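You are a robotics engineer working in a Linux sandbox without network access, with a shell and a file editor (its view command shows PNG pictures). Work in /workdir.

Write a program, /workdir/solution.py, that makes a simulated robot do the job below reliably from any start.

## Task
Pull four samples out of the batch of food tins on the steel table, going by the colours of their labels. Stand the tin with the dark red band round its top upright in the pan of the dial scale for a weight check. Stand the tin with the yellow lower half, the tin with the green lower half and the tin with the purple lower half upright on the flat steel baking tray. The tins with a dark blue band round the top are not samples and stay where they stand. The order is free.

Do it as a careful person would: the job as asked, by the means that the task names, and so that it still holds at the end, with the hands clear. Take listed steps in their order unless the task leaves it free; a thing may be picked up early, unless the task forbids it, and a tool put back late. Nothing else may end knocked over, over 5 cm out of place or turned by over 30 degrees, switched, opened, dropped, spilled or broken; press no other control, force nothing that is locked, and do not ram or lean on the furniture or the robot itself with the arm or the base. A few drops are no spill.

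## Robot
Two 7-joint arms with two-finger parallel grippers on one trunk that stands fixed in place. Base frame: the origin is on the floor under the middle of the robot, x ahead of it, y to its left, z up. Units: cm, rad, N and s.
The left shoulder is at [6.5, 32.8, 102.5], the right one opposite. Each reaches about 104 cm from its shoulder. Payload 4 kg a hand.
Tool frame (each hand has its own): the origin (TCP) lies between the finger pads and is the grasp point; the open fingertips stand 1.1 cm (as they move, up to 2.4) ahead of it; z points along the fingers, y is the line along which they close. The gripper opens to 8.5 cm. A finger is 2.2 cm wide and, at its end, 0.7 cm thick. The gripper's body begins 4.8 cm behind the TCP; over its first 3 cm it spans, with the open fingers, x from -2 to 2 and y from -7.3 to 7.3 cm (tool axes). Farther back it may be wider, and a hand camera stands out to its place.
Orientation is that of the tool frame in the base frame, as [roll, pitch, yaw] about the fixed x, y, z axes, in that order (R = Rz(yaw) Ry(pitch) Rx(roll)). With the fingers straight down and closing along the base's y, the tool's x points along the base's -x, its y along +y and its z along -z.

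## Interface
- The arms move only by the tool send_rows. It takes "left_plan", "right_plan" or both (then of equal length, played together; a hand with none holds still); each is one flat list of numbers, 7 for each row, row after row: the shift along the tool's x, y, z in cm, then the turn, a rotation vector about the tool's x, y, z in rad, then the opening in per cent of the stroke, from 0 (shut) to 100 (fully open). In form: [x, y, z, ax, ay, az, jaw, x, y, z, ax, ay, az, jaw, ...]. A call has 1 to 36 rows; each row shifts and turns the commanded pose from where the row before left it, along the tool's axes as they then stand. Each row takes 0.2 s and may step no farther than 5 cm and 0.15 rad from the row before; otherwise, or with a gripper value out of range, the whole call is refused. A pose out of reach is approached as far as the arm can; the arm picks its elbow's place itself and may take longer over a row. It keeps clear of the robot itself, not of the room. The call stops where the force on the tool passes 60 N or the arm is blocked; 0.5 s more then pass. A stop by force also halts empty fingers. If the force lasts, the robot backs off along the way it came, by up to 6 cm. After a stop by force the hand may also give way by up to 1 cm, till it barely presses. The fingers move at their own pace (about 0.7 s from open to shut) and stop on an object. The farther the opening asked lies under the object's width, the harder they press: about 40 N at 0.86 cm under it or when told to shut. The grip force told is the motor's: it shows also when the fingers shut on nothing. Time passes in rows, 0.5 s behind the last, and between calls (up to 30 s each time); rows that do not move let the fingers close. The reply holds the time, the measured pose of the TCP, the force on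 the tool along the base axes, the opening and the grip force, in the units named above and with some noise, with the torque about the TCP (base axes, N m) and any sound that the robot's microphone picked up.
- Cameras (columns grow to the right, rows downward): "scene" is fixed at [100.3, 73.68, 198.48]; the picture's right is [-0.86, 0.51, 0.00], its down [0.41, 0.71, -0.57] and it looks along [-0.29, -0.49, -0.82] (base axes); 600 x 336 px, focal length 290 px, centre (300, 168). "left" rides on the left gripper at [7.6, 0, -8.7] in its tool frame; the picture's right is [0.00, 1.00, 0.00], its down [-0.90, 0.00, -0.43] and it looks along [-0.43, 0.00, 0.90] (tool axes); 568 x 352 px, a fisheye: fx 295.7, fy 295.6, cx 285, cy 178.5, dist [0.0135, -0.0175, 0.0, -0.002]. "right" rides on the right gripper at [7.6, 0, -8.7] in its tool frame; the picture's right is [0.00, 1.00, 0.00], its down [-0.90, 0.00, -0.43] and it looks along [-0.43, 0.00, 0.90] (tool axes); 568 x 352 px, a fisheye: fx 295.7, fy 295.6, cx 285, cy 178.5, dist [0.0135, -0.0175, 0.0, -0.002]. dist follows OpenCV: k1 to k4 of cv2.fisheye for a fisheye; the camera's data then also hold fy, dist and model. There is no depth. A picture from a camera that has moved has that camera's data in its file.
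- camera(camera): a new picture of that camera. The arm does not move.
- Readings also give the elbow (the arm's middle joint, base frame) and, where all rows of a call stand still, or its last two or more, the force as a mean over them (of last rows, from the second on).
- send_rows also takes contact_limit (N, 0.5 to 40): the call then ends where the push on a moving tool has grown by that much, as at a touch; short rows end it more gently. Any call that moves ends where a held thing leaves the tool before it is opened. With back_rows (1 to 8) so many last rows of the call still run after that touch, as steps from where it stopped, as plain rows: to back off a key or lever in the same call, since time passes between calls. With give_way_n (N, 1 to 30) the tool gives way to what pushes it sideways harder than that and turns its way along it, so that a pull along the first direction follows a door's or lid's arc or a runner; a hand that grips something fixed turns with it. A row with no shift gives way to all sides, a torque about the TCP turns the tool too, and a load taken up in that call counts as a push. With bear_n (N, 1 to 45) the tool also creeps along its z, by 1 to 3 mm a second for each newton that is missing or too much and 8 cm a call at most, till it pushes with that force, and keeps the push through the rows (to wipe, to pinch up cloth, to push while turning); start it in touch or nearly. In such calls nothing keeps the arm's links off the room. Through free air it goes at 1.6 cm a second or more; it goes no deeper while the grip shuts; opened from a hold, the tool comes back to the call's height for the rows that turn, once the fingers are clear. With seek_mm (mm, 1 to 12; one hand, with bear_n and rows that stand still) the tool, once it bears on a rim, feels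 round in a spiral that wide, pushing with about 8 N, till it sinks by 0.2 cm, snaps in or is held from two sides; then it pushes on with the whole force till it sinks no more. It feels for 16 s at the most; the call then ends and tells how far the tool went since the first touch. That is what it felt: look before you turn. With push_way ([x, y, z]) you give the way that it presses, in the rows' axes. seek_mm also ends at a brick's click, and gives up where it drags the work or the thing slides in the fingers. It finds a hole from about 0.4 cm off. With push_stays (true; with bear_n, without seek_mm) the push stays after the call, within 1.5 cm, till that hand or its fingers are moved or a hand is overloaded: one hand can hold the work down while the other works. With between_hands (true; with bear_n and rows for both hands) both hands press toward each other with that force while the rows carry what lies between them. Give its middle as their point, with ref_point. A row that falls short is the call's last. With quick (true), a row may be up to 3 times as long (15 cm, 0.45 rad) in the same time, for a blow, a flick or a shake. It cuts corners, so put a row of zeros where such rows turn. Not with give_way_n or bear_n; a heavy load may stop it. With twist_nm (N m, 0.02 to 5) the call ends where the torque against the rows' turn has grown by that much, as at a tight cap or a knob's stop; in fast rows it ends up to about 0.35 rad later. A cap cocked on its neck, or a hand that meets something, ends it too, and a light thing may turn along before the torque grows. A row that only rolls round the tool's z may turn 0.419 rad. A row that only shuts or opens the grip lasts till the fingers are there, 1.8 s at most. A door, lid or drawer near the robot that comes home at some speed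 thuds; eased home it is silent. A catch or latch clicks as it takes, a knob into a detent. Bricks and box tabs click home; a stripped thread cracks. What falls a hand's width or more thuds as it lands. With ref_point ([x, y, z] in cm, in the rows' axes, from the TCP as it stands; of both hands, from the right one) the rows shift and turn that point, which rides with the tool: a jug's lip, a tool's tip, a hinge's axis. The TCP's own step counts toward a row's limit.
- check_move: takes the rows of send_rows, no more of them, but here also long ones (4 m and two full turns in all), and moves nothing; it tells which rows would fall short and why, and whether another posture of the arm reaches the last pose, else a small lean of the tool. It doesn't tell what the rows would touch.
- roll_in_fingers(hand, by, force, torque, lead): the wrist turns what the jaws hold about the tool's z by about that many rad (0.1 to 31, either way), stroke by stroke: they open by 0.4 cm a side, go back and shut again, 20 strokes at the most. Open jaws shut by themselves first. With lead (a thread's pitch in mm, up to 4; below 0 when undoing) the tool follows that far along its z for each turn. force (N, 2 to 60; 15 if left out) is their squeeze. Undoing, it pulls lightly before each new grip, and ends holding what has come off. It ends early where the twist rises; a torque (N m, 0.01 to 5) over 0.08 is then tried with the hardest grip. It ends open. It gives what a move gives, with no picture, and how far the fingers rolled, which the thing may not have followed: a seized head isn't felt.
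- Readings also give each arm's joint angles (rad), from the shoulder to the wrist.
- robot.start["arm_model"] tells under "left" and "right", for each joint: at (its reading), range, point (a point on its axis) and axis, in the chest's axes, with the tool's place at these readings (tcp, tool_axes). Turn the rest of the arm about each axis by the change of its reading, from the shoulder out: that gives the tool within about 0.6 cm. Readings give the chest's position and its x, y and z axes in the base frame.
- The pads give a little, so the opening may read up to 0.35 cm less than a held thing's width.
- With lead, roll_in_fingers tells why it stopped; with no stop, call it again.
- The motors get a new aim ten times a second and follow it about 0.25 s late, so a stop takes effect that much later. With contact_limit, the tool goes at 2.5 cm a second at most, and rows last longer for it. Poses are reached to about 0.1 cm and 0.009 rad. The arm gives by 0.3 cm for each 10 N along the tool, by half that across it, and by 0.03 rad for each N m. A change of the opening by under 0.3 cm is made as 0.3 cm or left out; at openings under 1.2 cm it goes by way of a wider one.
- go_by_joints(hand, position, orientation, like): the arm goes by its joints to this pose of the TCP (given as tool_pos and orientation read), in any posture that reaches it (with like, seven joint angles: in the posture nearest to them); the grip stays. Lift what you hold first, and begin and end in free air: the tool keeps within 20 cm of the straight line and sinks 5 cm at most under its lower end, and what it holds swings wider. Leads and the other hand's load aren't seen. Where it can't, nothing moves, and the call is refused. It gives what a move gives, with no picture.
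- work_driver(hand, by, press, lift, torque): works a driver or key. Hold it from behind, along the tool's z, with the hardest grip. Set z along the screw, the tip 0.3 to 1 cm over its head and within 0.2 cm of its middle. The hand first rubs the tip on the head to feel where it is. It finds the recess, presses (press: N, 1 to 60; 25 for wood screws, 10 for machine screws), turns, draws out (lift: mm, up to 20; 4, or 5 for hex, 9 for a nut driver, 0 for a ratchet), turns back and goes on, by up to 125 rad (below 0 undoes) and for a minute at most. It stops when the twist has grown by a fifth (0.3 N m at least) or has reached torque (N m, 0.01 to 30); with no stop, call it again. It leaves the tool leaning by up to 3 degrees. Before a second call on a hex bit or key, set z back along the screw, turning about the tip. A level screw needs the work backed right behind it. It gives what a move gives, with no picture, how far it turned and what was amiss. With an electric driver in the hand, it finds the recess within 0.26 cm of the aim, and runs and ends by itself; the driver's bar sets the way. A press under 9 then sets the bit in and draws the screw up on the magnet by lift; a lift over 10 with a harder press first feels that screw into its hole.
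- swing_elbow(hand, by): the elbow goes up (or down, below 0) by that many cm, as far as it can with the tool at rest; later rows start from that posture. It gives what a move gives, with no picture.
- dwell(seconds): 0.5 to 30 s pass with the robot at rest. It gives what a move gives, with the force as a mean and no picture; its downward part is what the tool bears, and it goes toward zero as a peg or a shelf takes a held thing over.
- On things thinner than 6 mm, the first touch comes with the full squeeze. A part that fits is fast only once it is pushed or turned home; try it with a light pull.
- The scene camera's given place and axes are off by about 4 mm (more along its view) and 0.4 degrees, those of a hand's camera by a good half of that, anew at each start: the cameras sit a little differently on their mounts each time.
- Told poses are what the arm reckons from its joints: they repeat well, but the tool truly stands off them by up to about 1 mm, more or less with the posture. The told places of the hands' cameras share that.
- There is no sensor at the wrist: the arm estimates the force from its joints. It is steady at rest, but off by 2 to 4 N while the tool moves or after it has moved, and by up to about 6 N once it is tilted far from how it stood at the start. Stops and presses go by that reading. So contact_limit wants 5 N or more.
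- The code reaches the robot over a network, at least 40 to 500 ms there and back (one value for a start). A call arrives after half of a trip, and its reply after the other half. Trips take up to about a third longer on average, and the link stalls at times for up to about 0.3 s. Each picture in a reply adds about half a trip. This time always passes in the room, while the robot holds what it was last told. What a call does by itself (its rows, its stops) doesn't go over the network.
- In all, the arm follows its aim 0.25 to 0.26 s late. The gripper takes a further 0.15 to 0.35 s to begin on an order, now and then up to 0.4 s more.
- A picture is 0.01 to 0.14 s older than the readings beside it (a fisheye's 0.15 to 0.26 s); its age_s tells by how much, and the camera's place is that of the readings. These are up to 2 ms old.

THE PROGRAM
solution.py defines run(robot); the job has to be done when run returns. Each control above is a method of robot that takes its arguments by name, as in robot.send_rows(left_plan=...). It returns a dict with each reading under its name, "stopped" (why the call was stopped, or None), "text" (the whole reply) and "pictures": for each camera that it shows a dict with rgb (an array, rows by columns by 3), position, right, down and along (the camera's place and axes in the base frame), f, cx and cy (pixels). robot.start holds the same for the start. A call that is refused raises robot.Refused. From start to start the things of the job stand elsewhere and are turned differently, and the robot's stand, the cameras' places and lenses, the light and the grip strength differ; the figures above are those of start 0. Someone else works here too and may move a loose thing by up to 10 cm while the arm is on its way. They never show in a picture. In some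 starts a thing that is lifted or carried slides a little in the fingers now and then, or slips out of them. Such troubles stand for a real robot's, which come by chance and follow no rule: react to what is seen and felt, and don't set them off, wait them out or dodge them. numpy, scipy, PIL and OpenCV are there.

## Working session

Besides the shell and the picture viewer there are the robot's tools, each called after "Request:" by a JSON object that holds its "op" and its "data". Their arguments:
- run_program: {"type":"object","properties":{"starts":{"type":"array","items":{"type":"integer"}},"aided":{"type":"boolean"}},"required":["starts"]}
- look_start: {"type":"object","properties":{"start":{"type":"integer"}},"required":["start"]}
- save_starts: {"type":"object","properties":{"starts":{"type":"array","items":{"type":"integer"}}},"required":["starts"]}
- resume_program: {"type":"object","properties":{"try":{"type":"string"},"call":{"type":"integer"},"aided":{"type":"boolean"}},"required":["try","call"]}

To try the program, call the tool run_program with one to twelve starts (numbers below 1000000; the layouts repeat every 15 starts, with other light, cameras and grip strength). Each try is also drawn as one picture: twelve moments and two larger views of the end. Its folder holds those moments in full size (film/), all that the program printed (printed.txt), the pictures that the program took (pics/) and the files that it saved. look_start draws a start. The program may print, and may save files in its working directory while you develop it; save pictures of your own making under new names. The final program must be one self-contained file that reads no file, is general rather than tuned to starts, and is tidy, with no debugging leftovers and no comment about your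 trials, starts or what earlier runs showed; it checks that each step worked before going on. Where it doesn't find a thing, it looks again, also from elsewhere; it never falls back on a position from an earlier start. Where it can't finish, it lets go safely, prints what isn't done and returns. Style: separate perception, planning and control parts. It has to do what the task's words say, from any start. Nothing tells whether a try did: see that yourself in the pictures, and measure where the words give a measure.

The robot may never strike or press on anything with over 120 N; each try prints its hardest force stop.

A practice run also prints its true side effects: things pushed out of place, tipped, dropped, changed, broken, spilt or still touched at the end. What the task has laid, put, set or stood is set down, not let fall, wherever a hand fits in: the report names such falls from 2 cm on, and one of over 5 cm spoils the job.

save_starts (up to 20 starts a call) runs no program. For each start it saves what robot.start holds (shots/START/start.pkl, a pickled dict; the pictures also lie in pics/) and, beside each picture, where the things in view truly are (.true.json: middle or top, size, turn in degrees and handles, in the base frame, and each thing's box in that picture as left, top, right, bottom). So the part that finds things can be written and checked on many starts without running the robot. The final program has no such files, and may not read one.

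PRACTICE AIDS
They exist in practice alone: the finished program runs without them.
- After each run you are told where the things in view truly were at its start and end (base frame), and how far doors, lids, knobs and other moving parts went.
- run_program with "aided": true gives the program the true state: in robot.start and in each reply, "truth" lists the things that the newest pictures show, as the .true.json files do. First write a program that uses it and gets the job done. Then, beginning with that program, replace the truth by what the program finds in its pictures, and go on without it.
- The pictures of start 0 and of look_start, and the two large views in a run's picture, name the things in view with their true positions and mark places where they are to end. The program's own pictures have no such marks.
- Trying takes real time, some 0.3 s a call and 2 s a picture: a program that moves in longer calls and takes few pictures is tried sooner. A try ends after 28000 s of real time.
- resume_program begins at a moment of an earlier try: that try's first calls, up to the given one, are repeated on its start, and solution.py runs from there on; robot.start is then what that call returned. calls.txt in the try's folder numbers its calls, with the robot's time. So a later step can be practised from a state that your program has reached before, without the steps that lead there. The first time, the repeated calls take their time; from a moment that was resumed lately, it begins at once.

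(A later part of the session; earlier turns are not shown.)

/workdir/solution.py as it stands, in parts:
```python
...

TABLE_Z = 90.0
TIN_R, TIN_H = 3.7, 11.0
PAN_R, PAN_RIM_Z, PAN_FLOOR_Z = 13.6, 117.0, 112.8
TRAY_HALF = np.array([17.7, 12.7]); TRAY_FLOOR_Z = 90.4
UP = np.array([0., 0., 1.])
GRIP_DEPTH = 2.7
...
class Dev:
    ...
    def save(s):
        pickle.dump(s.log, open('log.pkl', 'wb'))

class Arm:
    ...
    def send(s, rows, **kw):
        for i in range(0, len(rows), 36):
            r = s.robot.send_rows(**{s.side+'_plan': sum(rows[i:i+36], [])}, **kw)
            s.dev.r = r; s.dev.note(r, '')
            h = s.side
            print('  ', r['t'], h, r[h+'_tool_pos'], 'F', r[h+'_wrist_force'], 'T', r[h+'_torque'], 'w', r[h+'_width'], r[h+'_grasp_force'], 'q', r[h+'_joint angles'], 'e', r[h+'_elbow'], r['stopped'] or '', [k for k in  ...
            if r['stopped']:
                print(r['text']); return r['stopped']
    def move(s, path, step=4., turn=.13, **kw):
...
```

Request:
{"op": "run_program", "data": {"starts": [0,8], "aided": true}}

```text
start 0: the program ran to its end; ended at 166 s after 90 calls; force stops 0; side effects: none; picture: runs/005_start0/film.png
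truly, at the start (base frame, cm): peach halves tin middle [71.2, 10.7, 95.5], turned -114.0 degrees; scale pan top [83.7, -11.3, 112.8], turned 135.0 degrees; sweetcorn tin middle [60.8, 18.8, 95.5], turned -40.0 degrees; baking tray top [87.6, 42.5, 90.4], turned 47.0 degrees; garden peas tin middle [43.9, 8.6, 95.5], turned 60.0 degrees; black cherries tin middle [57.9, -5.0, 95.5], turned -4.0 degrees; coconut milk tin middle [58.7, -20.5, 95.5], turned 135.0 degrees; coconut milk tin middle [49.5, -11.3, 95.5], turned 135.0 degrees; coconut milk tin middle [40.3, -2.1, 95.5], turned 135.0 degrees
truly, at the end (base frame, cm): peach halves tin middle [83.7, -11.4, 118.2], turned -135.0 degrees; scale pan top [83.7, -11.3, 112.7], turned 135.0 degrees; sweetcorn tin middle [88.6, 35.5, 95.9], turned -23.0 degrees; baking tray top [87.6, 42.5, 90.4], turned 47.0 degrees; garden peas tin middle [84.6, 47.3, 95.9], turned 93.0 degrees; black cherries tin middle [76.4, 38.6, 95.9], turned -12.0 degrees; coconut milk tin middle [58.7, -20.5, 95.5], turned 135.0 degrees; coconut milk tin middle [49.5, -11.3, 95.5], turned 135.0 degrees; first aid box door middle [65.1, -36.9, 159.8], turned to 0.0 degrees (shut 0.0, open 110.0); fire blanket middle [53.2, -56.1, 162.6], slid to 0.0 (shut 0.0, open 20.0)
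truly, parts that move: first aid box door turns from 0 (shut) to 110 (open) degrees: 0 at the start, 0 to 0 on the way, 0 at the end; fire blanket slides from 0 (shut) to 200 (open) mm: 0 at the start, 0 to 0 on the way, 0 at the end; dial scale needle turns from -60 (shut) to 380 (open) degrees: -0 at the start, -0 to 33.4 on the way, 33.4 at the end; dial scale cradle slides from -2 (shut) to 16 (open) mm: -0 at the start, -0 to 1.4 on the way, 1.4 at the end
.018, 0.672, 0.44, 1.07, 0.084, 1.185, -0.96] e [20.41, 10.9, 135.21]  [] 
   153.0 left [76.51, 38.58, 103.13] F [-1.0, -0.3, -4.8] T [-0.05, -0.13, -0.17] w 7.42 39.5 q [0.026, 0.684, 0.236, 1.021, -0.201, 1.021, 0.113] e [32.68, 32.89, 134.99]  [] 
  held {'name': 'black cherries tin', 'centre': [76.6, 38.6, 100.4], 'size': [7.4, 7.4, 11.0], 'yaw': -13.0, 'tilt': 0, 'foot_top_z': [94.9, 105.9]}
   154.5 left [76.44, 38.57, 101.66] F [-1.2, 1.2, -5.2] T [-0.3, -0.26, -0.23] w 7.42 39.5 q [0.033, 0.686, 0.236, 1.065, -0.195, 0.972, 0.115] e [32.8, 32.7, 134.99]  [] 
   158.2 left [76.38, 38.53, 98.7] F [-1.6, 0.9, -1.2] T [-0.2, -0.21, -0.14] w 7.42 39.9 q [0.033, 0.7, 0.227, 1.136, -0.202, 0.885, 0.119] e [33.21, 32.71, 134.59] stopped in row 16 (left hand): the force on the tool changed by as much as was asked; the commanded pose now lies on the row's line, as far along as the tool got [] 
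t: 158.2
left_tool_pos: [76.38, 38.53, 98.7]
left_orientation: [-3.141, -0.438, 0.086]
left_wrist_force: [-1.6, 0.9, -1.2]
left_torque: [-0.2, -0.21, -0.14]
left_width: 7.42
left_grasp_force: 39.9
left_joint angles: [0.033, 0.7, 0.227, 1.136, -0.202, 0.885, 0.119]
left_elbow: [33.21, 32.71, 134.59]
right_tool_pos: [35.97, -34.43, 127.92]
right_orientation: [3.137, -0.506, 0.0]
right_wrist_force: [-1.7, 1.7, -1.0]
right_torque: [-0.31, -0.38, -0.01]
right_width: 8.53
right_grasp_force: 0.0
right_joint angles: [1.801, 0.482, 2.752, 1.499, -0.592, 1.733, 0.757]
right_elbow: [3.2, -13.41, 139.6]
left joints allow a turn about the tool's z of: [3.491, -3.665]
chest position: [0.0, 0.0, 102.47]
chest axes: [[1.0, 0.0, -0.0001], [0.0, 1.0, 0.0], [0.0001, 0.0, 1.0]]
stopped in row 16 (left hand): the force on the tool changed by as much as was asked; the commanded pose now lies on the row's line, as far along as the tool got
   159.4 left [76.39, 38.53, 98.73] F [-1.1, 0.7, 0.2] T [-0.17, -0.2, -0.14] w 8.53 0.1 q [0.031, 0.7, 0.227, 1.136, -0.202, 0.885, 0.119] e [33.21, 32.71, 134.59]  [] 
   161.3 left [76.39, 38.58, 106.24] F [0.0, -0.4, 0.3] T [-0.04, -0.11, -0.11] w 8.53 0.1 q [0.024, 0.668, 0.236, 0.951, -0.185, 1.1, 0.093] e [32.19, 32.91, 135.42]  [] 
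  placed {'name': 'black cherries tin', 'centre': [76.4, 38.6, 95.9], 'size': [7.4, 7.4, 11.0], 'yaw': -12.0, 'tilt': 0, 'foot_top_z': [90.4, 101.4]}
   165.8 left [36.03, 34.74, 128.09] F [0.5, 0.6, 0.2] T [-0.12, 0.03, -0.13] w 8.53 0.1 q [0.145, -0.328, 0.134, 1.47, 0.042, 1.503, 0.002] e [-7.31, 35.51, 142.31]  []

start 8: the program ran to its end; ended at 140 s after 76 calls; force stops 0; side effects: none; picture: runs/005_start8/film.png
truly, at the start (base frame, cm): peach halves tin middle [44.6, 50.9, 95.5], turned -14.0 degrees; scale pan top [67.2, 46.2, 112.8], turned -180.0 degrees; sweetcorn tin middle [27.4, 48.4, 95.5], turned 34.0 degrees; baking tray top [34.1, 76.5, 90.4], turned -180.0 degrees; garden peas tin middle [30.8, 32.6, 95.5], turned -9.0 degrees; black cherries tin middle [44.9, 39.5, 95.5], turned -5.0 degrees; baking tray middle [34.1, 76.5, 90.9], turned -180.0 degrees; induction hob front left knob middle [8.6, -50.5, 96.5], turned to 0.0 degrees (shut 0.0, open 170.0); egg middle [53.8, 80.3, 96.6], turned 176.0 degrees; egg middle [56.3, 75.2, 96.6], turned -166.0 degrees; egg middle [58.0, 72.4, 99.5], turned 139.0 degrees; egg middle [55.0, 83.1, 99.9], turned 7.0 degrees
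truly, at the end (base frame, cm): peach halves tin middle [67.2, 46.1, 118.2], turned 13.0 degrees; scale pan top [67.2, 46.2, 112.7], turned -180.0 degrees; sweetcorn tin middle [29.7, 82.1, 95.9], turned 123.0 degrees; baking tray top [34.1, 76.5, 90.4], turned 180.0 degrees; garden peas tin middle [37.1, 70.9, 95.9], turned 101.0 degrees; black cherries tin middle [23.6, 70.9, 95.9], turned 60.0 degrees; coconut milk tin middle [30.0, 22.0, 95.5], turned 180.0 degrees; coconut milk tin middle [43.0, 22.0, 95.5], turned 180.0 degrees; scale pan middle [67.2, 46.2, 114.5], turned -180.0 degrees; coconut milk tin middle [56.0, 22.0, 95.5], turned 180.0 degrees; dial scale needle middle [58.9, 54.0, 100.6], turned to 33.4 degrees (shut -60.0, open 380.0); dial scale middle [65.1, 48.3, 99.8], turned -135.0 degrees; induction hob front left knob middle [8.6, -50.5, 96.5], turned to 0.0 degrees (shut 0.0, open 170.0)
truly, parts that move: induction hob front left knob turns from 0 (shut) to 170 (open) degrees: 0 at the start, 0 to 0 on the way, 0 at the end; dial scale needle turns from -60 (shut) to 380 (open) degrees: -0 at the start, -0 to 33.4 on the way, 33.4 at the end; dial scale cradle slides from -2 (shut) to 16 (open) mm: -0 at the start, -0 to 1.4 on the way, 1.4 at the end; first aid box door turns from 0 (shut) to 110 (open) degrees: 0 at the start, 0 to 0 on the way, 0 at the end
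] w 7.39 26.7 q [1.37, 0.133, 2.016, 2.091, -0.714, 0.93, 1.374] e [8.62, 27.29, 144.1]  [] 
   127.3 left [23.72, 71.04, 103.37] F [1.2, -0.1, -4.4] T [-0.14, 0.14, 0.27] w 7.39 27.2 q [0.88, 0.031, 2.307, 2.065, -0.503, 0.733, 0.962] e [8.4, 32.6, 144.49]  [] 
  held {'name': 'black cherries tin', 'centre': [23.7, 71.0, 100.6], 'size': [7.4, 7.4, 11.0], 'yaw': 60.0, 'tilt': 1, 'foot_top_z': [95.0, 106.1]}
   128.7 left [23.57, 71.08, 101.68] F [0.2, -0.2, -2.9] T [-0.07, 0.28, 0.22] w 7.39 26.8 q [0.88, 0.003, 2.288, 2.11, -0.503, 0.656, 0.977] e [7.59, 33.6, 144.59]  [] 
   132.3 left [23.58, 70.96, 98.7] F [-0.7, -0.1, -3.0] T [0.07, -0.04, 0.28] w 7.39 27.2 q [0.955, -0.066, 2.32, 2.176, -0.483, 0.525, 0.976] e [5.99, 35.79, 144.5] stopped in row 15 (left hand): the force on the tool changed by as much as was asked; the commanded pose now lies on the row's line, as far along as the tool got [] 
t: 132.3
left_tool_pos: [23.58, 70.96, 98.7]
left_orientation: [-3.135, -0.525, 0.771]
left_wrist_force: [-0.7, -0.1, -3.0]
left_torque: [0.07, -0.04, 0.28]
left_width: 7.39
left_grasp_force: 27.2
left_joint angles: [0.955, -0.066, 2.32, 2.176, -0.483, 0.525, 0.976]
left_elbow: [5.99, 35.79, 144.5]
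right_tool_pos: [36.11, -34.45, 127.85]
right_orientation: [-3.14, -0.503, 0.004]
right_wrist_force: [4.2, 0.5, 3.2]
right_torque: [-0.45, 0.67, -0.02]
right_width: 8.51
right_grasp_force: 0.0
right_joint angles: [-1.962, 0.456, -2.569, 1.47, 0.513, 1.602, -0.461]
right_elbow: [-2.49, -49.21, 140.41]
left joints allow a turn about the tool's z of: [3.84, -4.014]
chest position: [0.0, 0.02, 102.48]
chest axes: [[1.0, 0.0, 0.0], [0.0, 1.0, -0.0001], [0.0, 0.0001, 1.0]]
stopped in row 15 (left hand): the force on the tool changed by as much as was asked; the commanded pose now lies on the row's line, as far along as the tool got
   133.4 left [23.6, 70.9, 98.71] F [-1.4, 0.6, -0.1] T [-0.07, -0.13, 0.14] w 8.51 0.1 q [0.953, -0.065, 2.318, 2.178, -0.485, 0.525, 0.977] e [5.99, 35.79, 144.5]  [] 
   135.4 left [23.5, 71.01, 106.19] F [1.1, 1.3, -0.9] T [-0.25, 0.15, 0.12] w 8.51 0.1 q [0.864, 0.084, 2.34, 1.998, -0.52, 0.852, 0.967] e [9.8, 31.0, 144.41]  [] 
  placed {'name': 'black cherries tin', 'centre': [23.6, 70.9, 95.9], 'size': [7.4, 7.4, 11.0], 'yaw': 60.0, 'tilt': 0, 'foot_top_z': [90.4, 101.4]}
   139.9 left [36.05, 34.65, 128.06] F [0.1, 0.5, 0.3] T [-0.24, 0.09, 0.08] w 8.51 0.1 q [1.56, 0.534, 2.719, 1.489, -0.702, 1.847, 0.885] e [8.0, 11.41, 138.49]  []
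```

```bash
cd /workdir && ls runs/005_start0 && grep -v "^left\|^right\|^chest\|^t:\|^stopped" runs/005_start0/printed.txt | sed 's/ T \[[^]]*\]//' | cut -c1-170 | head -40
```

```text
calls.txt
film
film.png
log.pkl
pics
printed.txt
solution.py
   7.0 left [36.01, 34.52, 128.02] F [0.2, 0.0, 0.6] w 8.53 0.0 q [1.597, 0.525, 2.719, 1.487, -0.684, 1.833, 0.864] e [7.19, 11.69, 138.8]  [] 
   14.0 right [36.0, -34.37, 127.97] F [-1.5, 0.5, -0.1] w 8.53 0.0 q [1.59, 0.532, 2.726, 1.494, -0.695, 1.836, 0.869] e [7.4, -11.39, 138.61]  [] 
   17.4 right [35.08, -13.37, 121.04] F [-1.5, 4.0, 0.4] w 8.53 0.1 q [2.279, 0.73, 2.841, 2.066, -1.038, 1.41, 1.169] e [-11.0, -10.5, 133.7]  [] 
   19.9 right [36.07, -34.44, 127.98] F [-2.3, 2.4, -0.5] w 8.53 0.1 q [1.934, 0.445, 2.779, 1.494, -0.534, 1.686, 0.688] e [1.2, -15.22, 140.38]  [] 
   22.7 left [65.57, 39.95, 126.93] F [-0.6, 2.6, -0.9] w 8.53 0.2 q [0.78, 0.51, 1.676, 1.211, -0.942, 1.302, 0.557] e [21.8, 19.0, 138.89]  [] 
   27.7 left [35.27, 13.14, 120.9] F [2.2, 1.4, -1.2] w 8.53 0.0 q [0.89, -0.522, 0.115, 2.066, 0.298, 0.705, -0.295] e [-6.81, 49.6, 138.99]  [] 
   29.8 left [43.55, 7.51, 127.52] F [1.0, 0.6, 0.4] w 8.53 0.0 q [0.993, -0.047, 0.38, 1.321, 0.017, 1.295, -0.007] e [5.5, 34.8, 144.5]  [] 
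peach halves tin 0 [71.2 10.7] [ 83.7 -11.3 112.8] 18 0.03713646999999998
   33.4 left [35.98, 34.47, 128.05] F [0.9, 0.2, 0.3] w 8.53 0.1 q [0.798, -0.403, 0.389, 1.485, 0.339, 1.555, -0.321] e [-4.99, 45.1, 141.29]  [] 
  plan right 13.252288825802546 (np.float64(59.99999999999999), np.float64(1.3690076621211476), np.float64(24.998449298087785), 120.5)
   40.2 right [71.24, 10.63, 105.7] F [-1.9, 3.8, -0.7] w 8.53 0.0 q [1.187, 0.846, 1.138, 1.497, -1.82, 0.625, 1.286] e [18.79, -3.81, 129.92]  [] 
   43.9 right [71.16, 10.77, 98.26] F [-1.6, 3.0, 0.4] w 8.53 0.0 q [1.182, 0.965, 1.107, 1.581, -2.115, 0.651, 1.524] e [20.08, -0.99, 125.99]  [] 
   45.7 right [71.14, 10.84, 98.27] F [-1.3, 1.9, -1.4] w 7.34 39.1 q [1.183, 0.965, 1.107, 1.581, -2.115, 0.649, 1.522] e [20.01, -0.98, 125.9]  [] 
   49.5 right [71.23, 10.58, 128.77] F [-1.8, 4.1, -5.8] w 7.34 39.1 q [1.103, 0.716, 1.36, 0.929, -1.244, 0.983, 0.538] e [19.59, -8.4, 133.8]  [] 
   52.6 right [83.9, -11.17, 128.68] F [-1.6, 3.5, -5.5] w 7.31 37.6 q [0.709, 0.775, 1.368, 0.799, -1.292, 1.023, 0.469] e [29.39, -14.3, 132.1]  [] 
  held {'name': 'peach halves tin', 'centre': [83.9, -11.1, 125.8], 'size': [7.4, 7.4, 11.0], 'yaw': -135.0, 'tilt': 1, 'foot_top_z': [120.3, 131.3]}
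   54.6 right [83.66, -11.29, 124.11] F [-1.9, 2.8, -6.5] w 7.31 38.1 q [0.78, 0.777, 1.33, 0.981, -1.311, 0.918, 0.6] e [28.0, -12.71, 132.11]  [] 
   58.5 right [83.67, -11.39, 121.06] F [-0.7, 4.2, -1.3] w 7.31 37.9 q [0.812, 0.791, 1.314, 1.084, -1.367, 0.853, 0.696] e [27.6, -11.7, 131.69] stopped in row 17 (righ
   60.1 right [83.69, -11.39, 121.1] F [-1.2, 1.9, -1.0] w 8.53 0.0 q [0.808, 0.791, 1.314, 1.077, -1.363, 0.859, 0.689] e [27.69, -11.79, 131.59]  [] 
   62.0 right [83.63, -11.27, 128.48] F [-1.4, 2.8, -1.5] w 8.53 0.0 q [0.733, 0.761, 1.346, 0.836, -1.253, 0.986, 0.478] e [28.6, -14.0, 132.51]  [] 
  placed {'name': 'peach halves tin', 'centre': [83.7, -11.4, 118.2], 'size': [7.4, 7.4, 11.0], 'yaw': -135.0, 'tilt': 0, 'foot_top_z': [112.7, 123.7]}
sweetcorn tin 0 [60.8 18.8] [88.55345274 35.45791736 90.4       ] 99 0.13241481999999993
   67.0 right [35.97, -34.42, 127.88] F [-0.5, 1.8, -0.4] w 8.53 0.0 q [1.806, 0.482, 2.754, 1.503, -0.592, 1.731, 0.757] e [3.1, -13.4, 139.71]  [] 
  plan left 9.662904223341274 (np.float64(45.0), np.float64(6.574829369529341), np.float64(22.78070861716533), 95.0)
   71.0 left [60.75, 18.82, 105.77] F [0.2, 0.9, -0.8] w 8.53 0.1 q [0.63, 0.187, 0.45, 1.941, -0.41, 0.262, 0.384] e [12.9, 28.68, 143.8]  [] 
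   74.7 left [60.78, 18.83, 98.43] F [0.0, 1.3, 0.7] w 8.53 0.0 q [0.264, 0.304, 0.014, 2.053, -0.606, 0.007, 0.606] e [18.31, 30.2, 142.58]  [] 
   76.5 left [60.78, 18.83, 98.44] F [0.1, 0.9, 0.4] w 7.31 39.3 q [0.265, 0.304, 0.017, 2.053, -0.607, 0.007, 0.604] e [18.31, 30.2, 142.58]  [] 
   78.2 left [60.78, 18.82, 103.23] F [-0.4, -0.1, -6.4] w 7.31 39.3 q [0.527, 0.222, 0.335, 1.983, -0.508, 0.185, 0.485] e [14.5, 28.7, 143.5]  [] 
   82.4 left [88.64, 35.33, 103.62] F [0.0, 1.0, -4.6] w 7.31 39.6 q [0.178, 0.813, 0.478, 1.011, -0.588, 0.62, 0.344] e [36.39, 28.11, 131.2]  [] 
  held {'name': 'sweetcorn tin', 'centre': [88.7, 35.4, 100.7], 'size': [7.4, 7.4, 11.0], 'yaw': -24.0, 'tilt': 1, 'foot_top_z': [95.1, 106.3]}
   84.6 left [88.59, 35.45, 101.61] F [0.8, 2.0, -3.9] w 7.31 39.6 q [0.166, 0.824, 0.45, 1.045, -0.602, 0.578, 0.368] e [36.7, 28.5, 130.89]  [] 
   88.2 left [88.57, 35.45, 98.81] F [-0.5, 2.3, -1.3] w 7.31 39.4 q [0.162, 0.846, 0.428, 1.082, -0.609, 0.518, 0.382] e [37.4, 28.4, 130.11] stopped in row 15 (left han
   89.4 left [88.49, 35.34, 98.82] F [-0.5, 2.0, -0.2] w 8.53 0.0 q [0.166, 0.846, 0.428, 1.086, -0.607, 0.517, 0.38] e [37.3, 28.39, 130.19]  [] 
   91.3 left [88.56, 35.59, 106.22] F [-0.5, 0.6, -1.3] w 8.53 0.0 q [0.162, 0.801, 0.48, 0.939, -0.553, 0.705, 0.304] e [36.12, 28.71, 131.61]  [] 
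  placed {'name': 'sweetcorn tin', 'centre': [88.6, 35.5, 95.9], 'size': [7.4, 7.4, 11.0], 'yaw': -23.0, 'tilt': 0, 'foot_top_z': [90.4, 101.4]}
garden peas tin 0 [43.9  8.6] [84.60055218 47.34802153 90.4       ] 111 0.14906354999999993
  plan left 9.799754652491714 (np.float64(35.0), np.float64(3.441550398775051), np.float64(2.363687477925482), 95.0)
   96.6 left [43.96, 8.43, 105.82] F [2.8, 1.0, 0.2] w 8.53 0.0 q [0.241, 0.063, -0.047, 1.948, -0.621, 0.782, 1.18] e [8.6, 32.9, 144.5]  [] 
   100.5 left [43.85, 8.55, 98.25] F [0.4, 0.3, 0.0] w 8.53 0.1 q [0.204, 0.169, -0.089, 2.108, -0.826, 0.576, 1.45] e [13.0, 32.1, 144.0]  [] 
   102.3 left [43.86, 8.61, 98.24] F [0.8, 0.2, 0.1] w 7.34 39.9 q [0.197, 0.171, -0.089, 2.108, -0.836, 0.581, 1.464] e [13.1, 32.1, 143.89]  [] 
```

View /workdir/runs/005_start0/film.png

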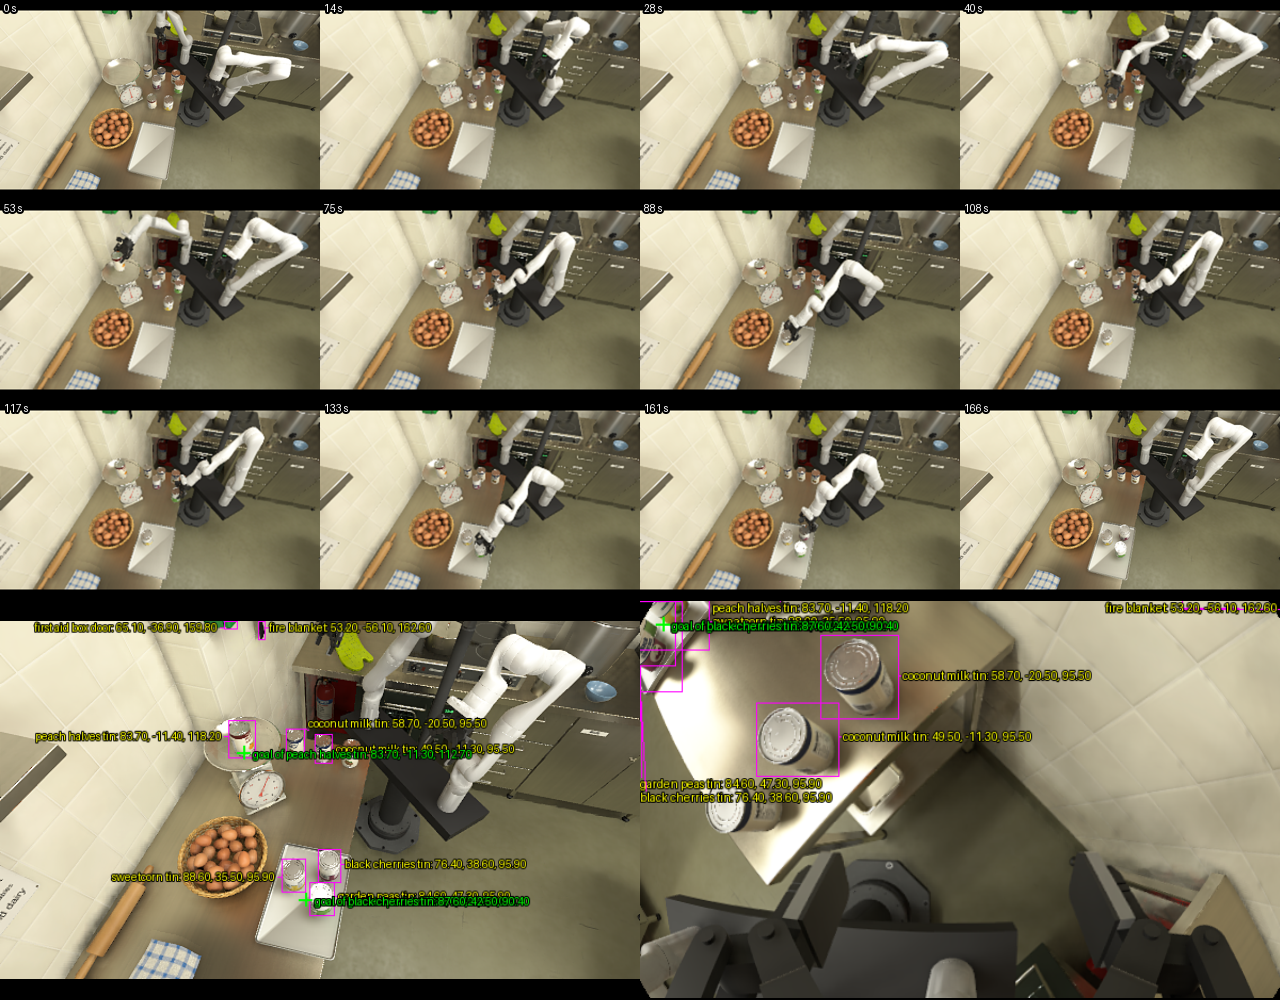

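```bash
cd /workdir && python3 - <<'EOF'
s=open('solution.py').read()
s=s.replace("TABLE_Z = 90.0\n","TABLE_Z = 90.0\nLOG = []\ndef print(*a):\n    LOG.append(' '.join(str(x) for x in a))\n",1)
s=s.replace("        pickle.dump(s.log, open('log.pkl', 'wb'))","        pickle.dump(s.log, open('log.pkl', 'wb')); open('log.txt','w').write('\\n'.join(LOG)); LOG.clear()")
s=s.replace("                print(r['text']); return r['stopped']","                print('' if 'changed by as much' in r['stopped'] else r['text']); return r['stopped']")
open('solution.py','w').write(s)
EOF
cp solution.py dev/aided1.py
```

```text
(no output)
```

Request:
{"op": "run_program", "data": {"starts": [1,2,3,4,5,6,7,9,10,11,12,13], "aided": true}}

```text
start 1: the program ran to its end; ended at 194 s after 104 calls; force stops 0; side effects: none; picture: runs/006_start1/film.png
truly, at the start (base frame, cm): peach halves tin middle [65.6, 3.5, 95.5], turned -137.0 degrees; scale pan top [80.2, -14.8, 112.8], turned 135.0 degrees; sweetcorn tin middle [62.1, 14.3, 95.5], turned -129.0 degrees; baking tray top [78.2, 30.0, 90.4], turned 135.0 degrees; garden peas tin middle [46.1, 9.3, 95.5], turned -94.0 degrees; black cherries tin middle [52.6, -3.4, 95.5], turned -55.0 degrees; coconut milk tin middle [55.2, -24.0, 95.5], turned 135.0 degrees; coconut milk tin middle [46.0, -14.8, 95.5], turned 135.0 degrees; coconut milk tin middle [36.8, -5.7, 95.5], turned 135.0 degrees; dial scale cradle middle [80.2, -14.8, 112.0], slid to -0.0 (shut -0.2, open 1.6); scale pan middle [80.2, -14.8, 114.7], turned 135.0 degrees; dial scale middle [80.2, -11.8, 99.8], turned -180.0 degrees; dial scale needle middle [80.2, -3.5, 100.7], turned to -0.0 degrees (shut -60.0, open 380.0)
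truly, at the end (base frame, cm): peach halves tin middle [66.0, 3.5, 95.5], turned -127.0 degrees; scale pan top [80.2, -14.8, 112.8], turned 135.0 degrees; sweetcorn tin middle [89.5, 26.5, 95.9], turned -135.0 degrees; baking tray top [78.2, 30.0, 90.4], turned 135.0 degrees; garden peas tin middle [76.4, 26.4, 95.9], turned -17.0 degrees; black cherries tin middle [66.9, 33.6, 95.9], turned -17.0 degrees; coconut milk tin middle [55.2, -24.0, 95.5], turned 135.0 degrees; coconut milk tin middle [46.0, -14.8, 95.5], turned 135.0 degrees; first aid box door middle [61.5, -40.4, 159.8], turned to 0.0 degrees (shut 0.0, open 110.0); coconut milk tin middle [36.8, -5.7, 95.5], turned 135.0 degrees; fire blanket middle [49.6, -59.7, 162.6], slid to 0.0 (shut 0.0, open 20.0)
truly, parts that move: dial scale cradle slides from -2 (shut) to 16 (open) mm: -0 at the start, -0 to -0 on the way, -0 at the end; dial scale needle turns from -60 (shut) to 380 (open) degrees: -0 at the start, -0 to -0 on the way, -0 at the end; first aid box door turns from 0 (shut) to 110 (open) degrees: 0 at the start, 0 to 0 on the way, 0 at the end; fire blanket slides from 0 (shut) to 200 (open) mm: 0 at the start, 0 to 0 on the way, 0 at the end

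start 2: the program ran to its end; ended at 128 s after 72 calls; force stops 0; side effects: none; picture: runs/006_start2/film.png
truly, at the start (base frame, cm): peach halves tin middle [63.1, -6.3, 95.5], turned 108.0 degrees; scale pan top [80.2, -21.9, 112.8], turned 135.0 degrees; sweetcorn tin middle [56.4, 6.6, 95.5], turned -140.0 degrees; baking tray top [78.2, 22.9, 90.4], turned 135.0 degrees; garden peas tin middle [45.2, 2.8, 95.5], turned -58.0 degrees; black cherries tin middle [52.3, -13.6, 95.5], turned 44.0 degrees; coconut milk tin middle [55.2, -31.1, 95.5], turned 135.0 degrees; coconut milk tin middle [46.0, -21.9, 95.5], turned 135.0 degrees; coconut milk tin middle [36.8, -12.7, 95.5], turned 135.0 degrees; dial scale cradle middle [80.2, -21.9, 112.0], slid to -0.0 (shut -0.2, open 1.6); scale pan middle [80.2, -21.9, 114.7], turned 135.0 degrees; dial scale middle [80.2, -18.9, 99.8], turned -180.0 degrees; dial scale needle middle [80.2, -10.5, 100.7], turned to -0.0 degrees (shut -60.0, open 380.0)
truly, at the end (base frame, cm): peach halves tin middle [80.2, -21.9, 118.2], turned 108.0 degrees; scale pan top [80.2, -21.9, 112.7], turned 135.0 degrees; sweetcorn tin middle [89.7, 19.4, 95.9], turned -57.0 degrees; baking tray top [78.2, 22.9, 90.4], turned 135.0 degrees; garden peas tin middle [76.7, 19.4, 95.9], turned -31.0 degrees; black cherries tin middle [52.3, -13.6, 95.5], turned 44.0 degrees; coconut milk tin middle [46.0, -21.9, 95.5], turned 135.0 degrees; coconut milk tin middle [55.2, -31.1, 95.5], turned 135.0 degrees; coconut milk tin middle [36.8, -12.7, 95.5], turned 135.0 degrees; first aid box door middle [61.5, -47.5, 159.8], turned to 0.0 degrees (shut 0.0, open 110.0)
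truly, parts that move: dial scale cradle slides from -2 (shut) to 16 (open) mm: -0 at the start, -0 to 1.4 on the way, 1.4 at the end; dial scale needle turns from -60 (shut) to 380 (open) degrees: -0 at the start, -0 to 33.4 on the way, 33.4 at the end; first aid box door turns from 0 (shut) to 110 (open) degrees: 0 at the start, 0 to 0 on the way, 0 at the end

start 3: the program ran to its end; ended at 161 s after 88 calls; force stops 0; side effects: none; picture: runs/006_start3/film.png
truly, at the start (base frame, cm): peach halves tin middle [64.3, -5.9, 95.5], turned -62.0 degrees; scale pan top [80.2, -21.9, 112.8], turned 135.0 degrees; sweetcorn tin middle [51.3, 8.7, 95.5], turned 96.0 degrees; baking tray top [77.7, 25.8, 90.4], turned 49.0 degrees; garden peas tin middle [48.1, -2.8, 95.5], turned 46.0 degrees; black cherries tin middle [56.8, -13.8, 95.5], turned -62.0 degrees; coconut milk tin middle [46.0, -21.9, 95.5], turned 135.0 degrees; coconut milk tin middle [55.2, -31.1, 95.5], turned 135.0 degrees; coconut milk tin middle [36.8, -12.7, 95.5], turned 135.0 degrees; dial scale cradle middle [80.2, -21.9, 112.0], slid to -0.0 (shut -0.2, open 1.6); scale pan middle [80.2, -21.9, 114.7], turned 135.0 degrees
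truly, at the end (base frame, cm): peach halves tin middle [80.3, -21.9, 118.2], turned -78.0 degrees; scale pan top [80.2, -21.9, 112.7], turned 135.0 degrees; sweetcorn tin middle [78.9, 18.8, 95.9], turned 123.0 degrees; baking tray top [77.7, 25.8, 90.4], turned 49.0 degrees; garden peas tin middle [75.7, 31.7, 95.9], turned 86.0 degrees; black cherries tin middle [66.7, 21.5, 95.9], turned -20.0 degrees; coconut milk tin middle [46.0, -21.9, 95.5], turned 135.0 degrees; coconut milk tin middle [55.2, -31.1, 95.5], turned 135.0 degrees; coconut milk tin middle [36.8, -12.7, 95.5], turned 135.0 degrees; first aid box door middle [61.5, -47.5, 159.8], turned to 0.0 degrees (shut 0.0, open 110.0)
truly, parts that move: dial scale cradle slides from -2 (shut) to 16 (open) mm: -0 at the start, -0 to 1.4 on the way, 1.4 at the end; first aid box door turns from 0 (shut) to 110 (open) degrees: 0 at the start, 0 to 0 on the way, 0 at the end; dial scale needle turns from -60 (shut) to 380 (open) degrees: -0 at the start, -0 to 33.4 on the way, 33.4 at the end

start 4: the program ran to its end; ended at 150 s after 81 calls; force stops 0; side effects: none; picture: runs/006_start4/film.png
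truly, at the start (base frame, cm): peach halves tin middle [64.3, 1.3, 95.5], turned -96.0 degrees; scale pan top [80.2, -14.8, 112.8], turned 135.0 degrees; sweetcorn tin middle [59.8, 15.6, 95.5], turned 29.0 degrees; baking tray top [78.2, 30.0, 90.4], turned 135.0 degrees; garden peas tin middle [44.5, 2.3, 95.5], turned 158.0 degrees; black cherries tin middle [54.4, -8.4, 95.5], turned 83.0 degrees; coconut milk tin middle [55.2, -24.0, 95.5], turned 135.0 degrees; coconut milk tin middle [46.0, -14.8, 95.5], turned 135.0 degrees; coconut milk tin middle [36.8, -5.7, 95.5], turned 135.0 degrees; dial scale cradle middle [80.2, -14.8, 112.0], slid to -0.0 (shut -0.2, open 1.6); scale pan middle [80.2, -14.8, 114.7], turned 135.0 degrees; dial scale middle [80.2, -11.8, 99.8], turned -180.0 degrees; dial scale needle middle [80.2, -3.5, 100.7], turned to -0.0 degrees (shut -60.0, open 380.0)
truly, at the end (base frame, cm): peach halves tin middle [80.2, -14.7, 118.2], turned -93.0 degrees; scale pan top [80.2, -14.8, 112.7], turned 135.0 degrees; sweetcorn tin middle [89.8, 26.5, 95.9], turned 70.0 degrees; baking tray top [78.2, 30.0, 90.4], turned 135.0 degrees; garden peas tin middle [76.7, 26.4, 95.9], turned -140.0 degrees; black cherries tin middle [66.9, 33.5, 95.9], turned 172.0 degrees; coconut milk tin middle [55.2, -24.0, 95.5], turned 135.0 degrees; coconut milk tin middle [46.0, -14.8, 95.5], turned 135.0 degrees; first aid box door middle [61.5, -40.4, 159.8], turned to 0.0 degrees (shut 0.0, open 110.0); coconut milk tin middle [36.8, -5.7, 95.5], turned 135.0 degrees; fire blanket middle [49.6, -59.7, 162.6], slid to 0.0 (shut 0.0, open 20.0)
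truly, parts that move: dial scale cradle slides from -2 (shut) to 16 (open) mm: -0 at the start, -0 to 1.4 on the way, 1.4 at the end; dial scale needle turns from -60 (shut) to 380 (open) degrees: -0 at the start, -0 to 33.4 on the way, 33.4 at the end; first aid box door turns from 0 (shut) to 110 (open) degrees: 0 at the start, 0 to 0 on the way, 0 at the end; fire blanket slides from 0 (shut) to 200 (open) mm: 0 at the start, 0 to 0 on the way, 0 at the end

start 5: the program ran to its end; ended at 154 s after 78 calls; force stops 0; side effects: none; picture: runs/006_start5/film.png
truly, at the start (base frame, cm): peach halves tin middle [65.1, 5.9, 95.5], turned -104.0 degrees; scale pan top [80.2, -14.8, 112.8], turned 135.0 degrees; sweetcorn tin middle [56.6, 16.3, 95.5], turned -160.0 degrees; baking tray top [78.2, 30.0, 90.4], turned 135.0 degrees; garden peas tin middle [47.9, 7.1, 95.5], turned 13.0 degrees; black cherries tin middle [56.1, -2.1, 95.5], turned -71.0 degrees; coconut milk tin middle [55.2, -24.0, 95.5], turned 135.0 degrees; coconut milk tin middle [46.0, -14.8, 95.5], turned 135.0 degrees; coconut milk tin middle [36.8, -5.7, 95.5], turned 135.0 degrees
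truly, at the end (base frame, cm): peach halves tin middle [80.2, -14.8, 118.2], turned -104.0 degrees; scale pan top [80.2, -14.8, 112.7], turned 135.0 degrees; sweetcorn tin middle [89.6, 26.6, 95.9], turned -116.0 degrees; baking tray top [78.2, 30.0, 90.4], turned 135.0 degrees; garden peas tin middle [76.8, 26.4, 95.9], turned 40.0 degrees; black cherries tin middle [66.9, 33.6, 95.9], turned -34.0 degrees; coconut milk tin middle [55.2, -24.0, 95.5], turned 135.0 degrees; coconut milk tin middle [46.0, -14.8, 95.5], turned 135.0 degrees; first aid box door middle [61.5, -40.4, 159.8], turned to 0.0 degrees (shut 0.0, open 110.0); coconut milk tin middle [36.8, -5.7, 95.5], turned 135.0 degrees; fire blanket middle [49.6, -59.7, 162.6], slid to 0.0 (shut 0.0, open 20.0)
truly, parts that move: first aid box door turns from 0 (shut) to 110 (open) degrees: 0 at the start, 0 to 0 on the way, 0 at the end; fire blanket slides from 0 (shut) to 200 (open) mm: 0 at the start, 0 to 0 on the way, 0 at the end; dial scale needle turns from -60 (shut) to 380 (open) degrees: -0 at the start, -0 to 33.3 on the way, 33.3 at the end; dial scale cradle slides from -2 (shut) to 16 (open) mm: -0 at the start, -0 to 1.4 on the way, 1.4 at the end

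start 6: the program ran to its end; ended at 117 s after 62 calls; force stops 0; side effects: baking tray was pushed out of place; picture: runs/006_start6/film.png
truly, at the start (base frame, cm): peach halves tin middle [65.5, 10.0, 95.5], turned -149.0 degrees; scale pan top [80.2, -7.8, 112.8], turned 135.0 degrees; sweetcorn tin middle [58.3, 18.5, 95.5], turned -26.0 degrees; baking tray top [78.2, 37.0, 90.4], turned 135.0 degrees; garden peas tin middle [41.6, 12.5, 95.5], turned -67.0 degrees; black cherries tin middle [53.7, 2.8, 95.5], turned -109.0 degrees; coconut milk tin middle [55.2, -17.0, 95.5], turned 135.0 degrees; coconut milk tin middle [46.0, -7.8, 95.5], turned 135.0 degrees; coconut milk tin middle [36.8, 1.4, 95.5], turned 135.0 degrees; dial scale cradle middle [80.2, -7.8, 112.0], slid to -0.0 (shut -0.2, open 1.6); scale pan middle [80.2, -7.8, 114.7], turned 135.0 degrees; dial scale middle [80.2, -4.8, 99.8], turned -180.0 degrees
truly, at the end (base frame, cm): peach halves tin middle [65.5, 10.0, 95.5], turned -149.0 degrees; scale pan top [80.2, -7.8, 112.8], turned 135.0 degrees; sweetcorn tin middle [85.1, 51.4, 95.9], turned 5.0 degrees; baking tray top [85.3, 44.4, 90.4], turned 142.0 degrees; garden peas tin middle [75.7, 30.7, 95.5], turned -28.0 degrees; black cherries tin middle [87.9, 35.5, 95.9], turned -76.0 degrees; fire blanket middle [49.6, -52.6, 162.6], slid to 0.0 (shut 0.0, open 20.0); coconut milk tin middle [55.2, -17.0, 95.5], turned 135.0 degrees; coconut milk tin middle [46.0, -7.8, 95.5], turned 135.0 degrees
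truly, parts that move: dial scale cradle slides from -2 (shut) to 16 (open) mm: -0 at the start, -0 to -0 on the way, -0 at the end; fire blanket slides from 0 (shut) to 200 (open) mm: 0 at the start, 0 to 0 on the way, 0 at the end; dial scale needle turns from -60 (shut) to 380 (open) degrees: -0 at the start, -0 to -0 on the way, -0 at the end

start 7: the program ran to its end; ended at 159 s after 81 calls; force stops 0; side effects: none; picture: runs/006_start7/film.png
truly, at the start (base frame, cm): peach halves tin middle [67.4, 8.3, 95.5], turned -158.0 degrees; scale pan top [80.2, -14.8, 112.8], turned 135.0 degrees; sweetcorn tin middle [54.2, 16.8, 95.5], turned -26.0 degrees; baking tray top [78.2, 30.0, 90.4], turned 135.0 degrees; garden peas tin middle [45.0, 0.6, 95.5], turned -75.0 degrees; black cherries tin middle [58.3, -3.9, 95.5], turned 147.0 degrees; coconut milk tin middle [55.2, -24.0, 95.5], turned 135.0 degrees; coconut milk tin middle [46.0, -14.8, 95.5], turned 135.0 degrees; coconut milk tin middle [36.8, -5.7, 95.5], turned 135.0 degrees
truly, at the end (base frame, cm): peach halves tin middle [80.2, -14.8, 118.2], turned -168.0 degrees; scale pan top [80.2, -14.9, 112.7], turned 135.0 degrees; sweetcorn tin middle [89.7, 26.5, 95.9], turned 36.0 degrees; baking tray top [78.2, 30.0, 90.4], turned 135.0 degrees; garden peas tin middle [76.9, 26.3, 95.9], turned 8.0 degrees; black cherries tin middle [67.0, 33.6, 95.9], turned -177.0 degrees; coconut milk tin middle [55.2, -24.0, 95.5], turned 135.0 degrees; coconut milk tin middle [46.0, -14.8, 95.5], turned 135.0 degrees; first aid box door middle [61.5, -40.4, 159.8], turned to 0.0 degrees (shut 0.0, open 110.0); coconut milk tin middle [36.8, -5.7, 95.5], turned 135.0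 degrees
truly, parts that move: first aid box door turns from 0 (shut) to 110 (open) degrees: 0 at the start, 0 to 0 on the way, 0 at the end; fire blanket slides from 0 (shut) to 200 (open) mm: 0 at the start, 0 to 0 on the way, 0 at the end; dial scale needle turns from -60 (shut) to 380 (open) degrees: -0 at the start, -0 to 33.4 on the way, 33.4 at the end; dial scale cradle slides from -2 (shut) to 16 (open) mm: -0 at the start, -0 to 1.4 on the way, 1.4 at the end

start 9: the program ran to its end; ended at 137 s after 65 calls; force stops 0; side effects: none; picture: runs/006_start9/film.png
truly, at the start (base frame, cm): peach halves tin middle [72.1, 1.5, 95.5], turned 58.0 degrees; scale pan top [83.7, -18.4, 112.8], turned 135.0 degrees; sweetcorn tin middle [58.5, 5.3, 95.5], turned 177.0 degrees; baking tray top [81.8, 26.4, 90.4], turned 135.0 degrees; garden peas tin middle [51.8, -2.8, 95.5], turned -140.0 degrees; black cherries tin middle [63.4, -8.2, 95.5], turned -142.0 degrees; coconut milk tin middle [49.5, -18.4, 95.5], turned 135.0 degrees; coconut milk tin middle [58.7, -27.6, 95.5], turned 135.0 degrees; coconut milk tin middle [40.3, -9.2, 95.5], turned 135.0 degrees
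truly, at the end (base frame, cm): peach halves tin middle [72.1, 1.5, 95.5], turned 58.0 degrees; scale pan top [83.7, -18.4, 112.8], turned 135.0 degrees; sweetcorn tin middle [93.0, 22.8, 95.9], turned -112.0 degrees; baking tray top [81.8, 26.4, 90.4], turned 135.0 degrees; garden peas tin middle [80.1, 22.7, 95.9], turned -117.0 degrees; black cherries tin middle [70.5, 29.9, 95.9], turned -109.0 degrees; coconut milk tin middle [49.5, -18.4, 95.5], turned 135.0 degrees; coconut milk tin middle [58.7, -27.6, 95.5], turned 135.0 degrees; coconut milk tin middle [40.3, -9.2, 95.5], turned 135.0 degrees
truly, parts that move: dial scale cradle slides from -2 (shut) to 16 (open) mm: -0 at the start, -0 to -0 on the way, -0 at the end; dial scale needle turns from -60 (shut) to 380 (open) degrees: -0 at the start, -0 to -0 on the way, -0 at the end

start 10: the program ran to its end; ended at 176 s after 89 calls; force stops 0; side effects: none; picture: runs/006_start10/film.png
truly, at the start (base frame, cm): peach halves tin middle [58.7, 7.4, 95.5], turned -43.0 degrees; scale pan top [80.2, -14.8, 112.8], turned 135.0 degrees; sweetcorn tin middle [49.6, 14.4, 95.5], turned 106.0 degrees; baking tray top [78.2, 30.0, 90.4], turned 135.0 degrees; garden peas tin middle [42.9, 6.2, 95.5], turned -141.0 degrees; black cherries tin middle [54.3, -4.5, 95.5], turned 98.0 degrees; coconut milk tin middle [55.2, -24.0, 95.5], turned 135.0 degrees; coconut milk tin middle [46.0, -14.8, 95.5], turned 135.0 degrees; coconut milk tin middle [36.8, -5.7, 95.5], turned 135.0 degrees
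truly, at the end (base frame, cm): peach halves tin middle [57.7, 12.9, 95.5], turned -43.0 degrees; scale pan top [80.2, -14.8, 112.8], turned 135.0 degrees; sweetcorn tin middle [89.5, 26.5, 95.9], turned 152.0 degrees; baking tray top [78.2, 30.0, 90.4], turned 135.0 degrees; garden peas tin middle [76.7, 26.3, 95.9], turned -110.0 degrees; black cherries tin middle [67.0, 33.5, 95.9], turned 133.0 degrees; coconut milk tin middle [55.2, -24.0, 95.5], turned 135.0 degrees; coconut milk tin middle [46.0, -14.8, 95.5], turned 135.0 degrees; first aid box door middle [61.5, -40.4, 159.8], turned to 0.0 degrees (shut 0.0, open 110.0); coconut milk tin middle [36.8, -5.7, 95.5], turned 135.0 degrees
truly, parts that move: first aid box door turns from 0 (shut) to 110 (open) degrees: 0 at the start, 0 to 0 on the way, 0 at the end; fire blanket slides from 0 (shut) to 200 (open) mm: 0 at the start, 0 to 0 on the way, 0 at the end; dial scale needle turns from -60 (shut) to 380 (open) degrees: -0 at the start, -0 to -0 on the way, -0 at the end; dial scale cradle slides from -2 (shut) to 16 (open) mm: -0 at the start, -0 to -0 on the way, -0 at the end

start 11: the program ran to its end; ended at 117 s after 62 calls; force stops 0; side effects: none; picture: runs/006_start11/film.png
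truly, at the start (base frame, cm): peach halves tin middle [66.3, 4.5, 95.5], turned -49.0 degrees; scale pan top [80.2, -14.8, 112.8], turned 135.0 degrees; sweetcorn tin middle [60.6, 15.3, 95.5], turned -159.0 degrees; baking tray top [79.2, 35.6, 90.4], turned 46.0 degrees; garden peas tin middle [43.3, 5.7, 95.5], turned -160.0 degrees; black cherries tin middle [55.5, -0.5, 95.5], turned -176.0 degrees; coconut milk tin middle [55.2, -24.0, 95.5], turned 135.0 degrees; coconut milk tin middle [46.0, -14.8, 95.5], turned 135.0 degrees; coconut milk tin middle [36.8, -5.7, 95.5], turned 135.0 degrees
truly, at the end (base frame, cm): peach halves tin middle [66.3, 4.5, 95.5], turned -49.0 degrees; scale pan top [80.2, -14.8, 112.8], turned 135.0 degrees; sweetcorn tin middle [80.0, 28.7, 95.9], turned -144.0 degrees; baking tray top [79.2, 35.6, 90.4], turned 46.0 degrees; garden peas tin middle [76.2, 40.7, 95.9], turned -117.0 degrees; black cherries tin middle [68.1, 32.1, 95.9], turned -143.0 degrees; coconut milk tin middle [55.2, -24.0, 95.5], turned 135.0 degrees; coconut milk tin middle [46.0, -14.8, 95.5], turned 135.0 degrees; first aid box door middle [61.5, -40.4, 159.8], turned to 0.0 degrees (shut 0.0, open 110.0); coconut milk tin middle [36.8, -5.7, 95.5], turned 135.0 degrees; fire blanket middle [49.6, -59.7, 162.6], slid to 0.0 (shut 0.0, open 20.0)
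truly, parts that move: first aid box door turns from 0 (shut) to 110 (open) degrees: 0 at the start, 0 to 0 on the way, 0 at the end; fire blanket slides from 0 (shut) to 200 (open) mm: 0 at the start, 0 to 0 on the way, 0 at the end; dial scale needle turns from -60 (shut) to 380 (open) degrees: -0 at the start, -0 to -0 on the way, -0 at the end; dial scale cradle slides from -2 (shut) to 16 (open) mm: -0 at the start, -0 to -0 on the way, -0 at the end

start 12: the program ran to its end; ended at 178 s after 81 calls; force stops 0; side effects: none; picture: runs/006_start12/film.png
truly, at the start (base frame, cm): peach halves tin middle [64.7, -0.6, 95.5], turned -125.0 degrees; scale pan top [80.2, -21.9, 112.8], turned 135.0 degrees; sweetcorn tin middle [52.7, 9.7, 95.5], turned -71.0 degrees; baking tray top [78.2, 22.9, 90.4], turned 135.0 degrees; garden peas tin middle [44.3, -4.3, 95.5], turned 79.0 degrees; black cherries tin middle [56.6, -12.7, 95.5], turned 52.0 degrees; coconut milk tin middle [55.2, -31.1, 95.5], turned 135.0 degrees; coconut milk tin middle [46.0, -21.9, 95.5], turned 135.0 degrees; coconut milk tin middle [36.8, -12.7, 95.5], turned 135.0 degrees; dial scale cradle middle [80.2, -21.9, 112.0], slid to -0.0 (shut -0.2, open 1.6); scale pan middle [80.2, -21.9, 114.7], turned 135.0 degrees; dial scale middle [80.2, -18.9, 99.8], turned -180.0 degrees; dial scale needle middle [80.2, -10.5, 100.7], turned to -0.0 degrees (shut -60.0, open 380.0)
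truly, at the end (base frame, cm): peach halves tin middle [80.3, -21.9, 118.2], turned -145.0 degrees; scale pan top [80.2, -21.9, 112.7], turned 135.0 degrees; sweetcorn tin middle [89.5, 19.4, 95.9], turned -55.0 degrees; baking tray top [78.2, 22.9, 90.4], turned 135.0 degrees; garden peas tin middle [76.8, 19.3, 95.9], turned 132.0 degrees; black cherries tin middle [67.0, 26.4, 95.9], turned 88.0 degrees; coconut milk tin middle [46.0, -21.9, 95.5], turned 135.0 degrees; coconut milk tin middle [55.2, -31.1, 95.5], turned 135.0 degrees; coconut milk tin middle [36.8, -12.7, 95.5], turned 135.0 degrees
truly, parts that move: dial scale cradle slides from -2 (shut) to 16 (open) mm: -0 at the start, -0 to 1.4 on the way, 1.4 at the end; dial scale needle turns from -60 (shut) to 380 (open) degrees: -0 at the start, -0 to 33.3 on the way, 33.3 at the end

start 13: the program ran to its end; ended at 162 s after 78 calls; force stops 0; side effects: none; picture: runs/006_start13/film.png
truly, at the start (base frame, cm): peach halves tin middle [63.4, 6.6, 95.5], turned 99.0 degrees; scale pan top [80.2, -14.8, 112.8], turned 135.0 degrees; sweetcorn tin middle [53.7, 15.8, 95.5], turned -48.0 degrees; baking tray top [78.2, 30.0, 90.4], turned 135.0 degrees; garden peas tin middle [43.5, 4.9, 95.5], turned 66.0 degrees; black cherries tin middle [50.6, -2.7, 95.5], turned 44.0 degrees; coconut milk tin middle [55.2, -24.0, 95.5], turned 135.0 degrees; coconut milk tin middle [46.0, -14.8, 95.5], turned 135.0 degrees; coconut milk tin middle [36.8, -5.7, 95.5], turned 135.0 degrees
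truly, at the end (base frame, cm): peach halves tin middle [80.2, -14.8, 118.2], turned 67.0 degrees; scale pan top [80.2, -14.8, 112.7], turned 135.0 degrees; sweetcorn tin middle [89.6, 26.5, 95.9], turned -3.0 degrees; baking tray top [78.2, 30.0, 90.4], turned 135.0 degrees; garden peas tin middle [76.6, 26.4, 95.9], turned 108.0 degrees; black cherries tin middle [66.8, 33.6, 95.9], turned 84.0 degrees; coconut milk tin middle [55.2, -24.0, 95.5], turned 135.0 degrees; coconut milk tin middle [46.0, -14.8, 95.5], turned 135.0 degrees; coconut milk tin middle [36.8, -5.7, 95.5], turned 135.0 degrees
truly, parts that move: fire blanket slides from 0 (shut) to 200 (open) mm: 0 at the start, 0 to 0 on the way, 0 at the end; dial scale needle turns from -60 (shut) to 380 (open) degrees: -0 at the start, -0 to 33.4 on the way, 33.4 at the end; dial scale cradle slides from -2 (shut) to 16 (open) mm: -0 at the start, -0 to 1.4 on the way, 1.4 at the end
```

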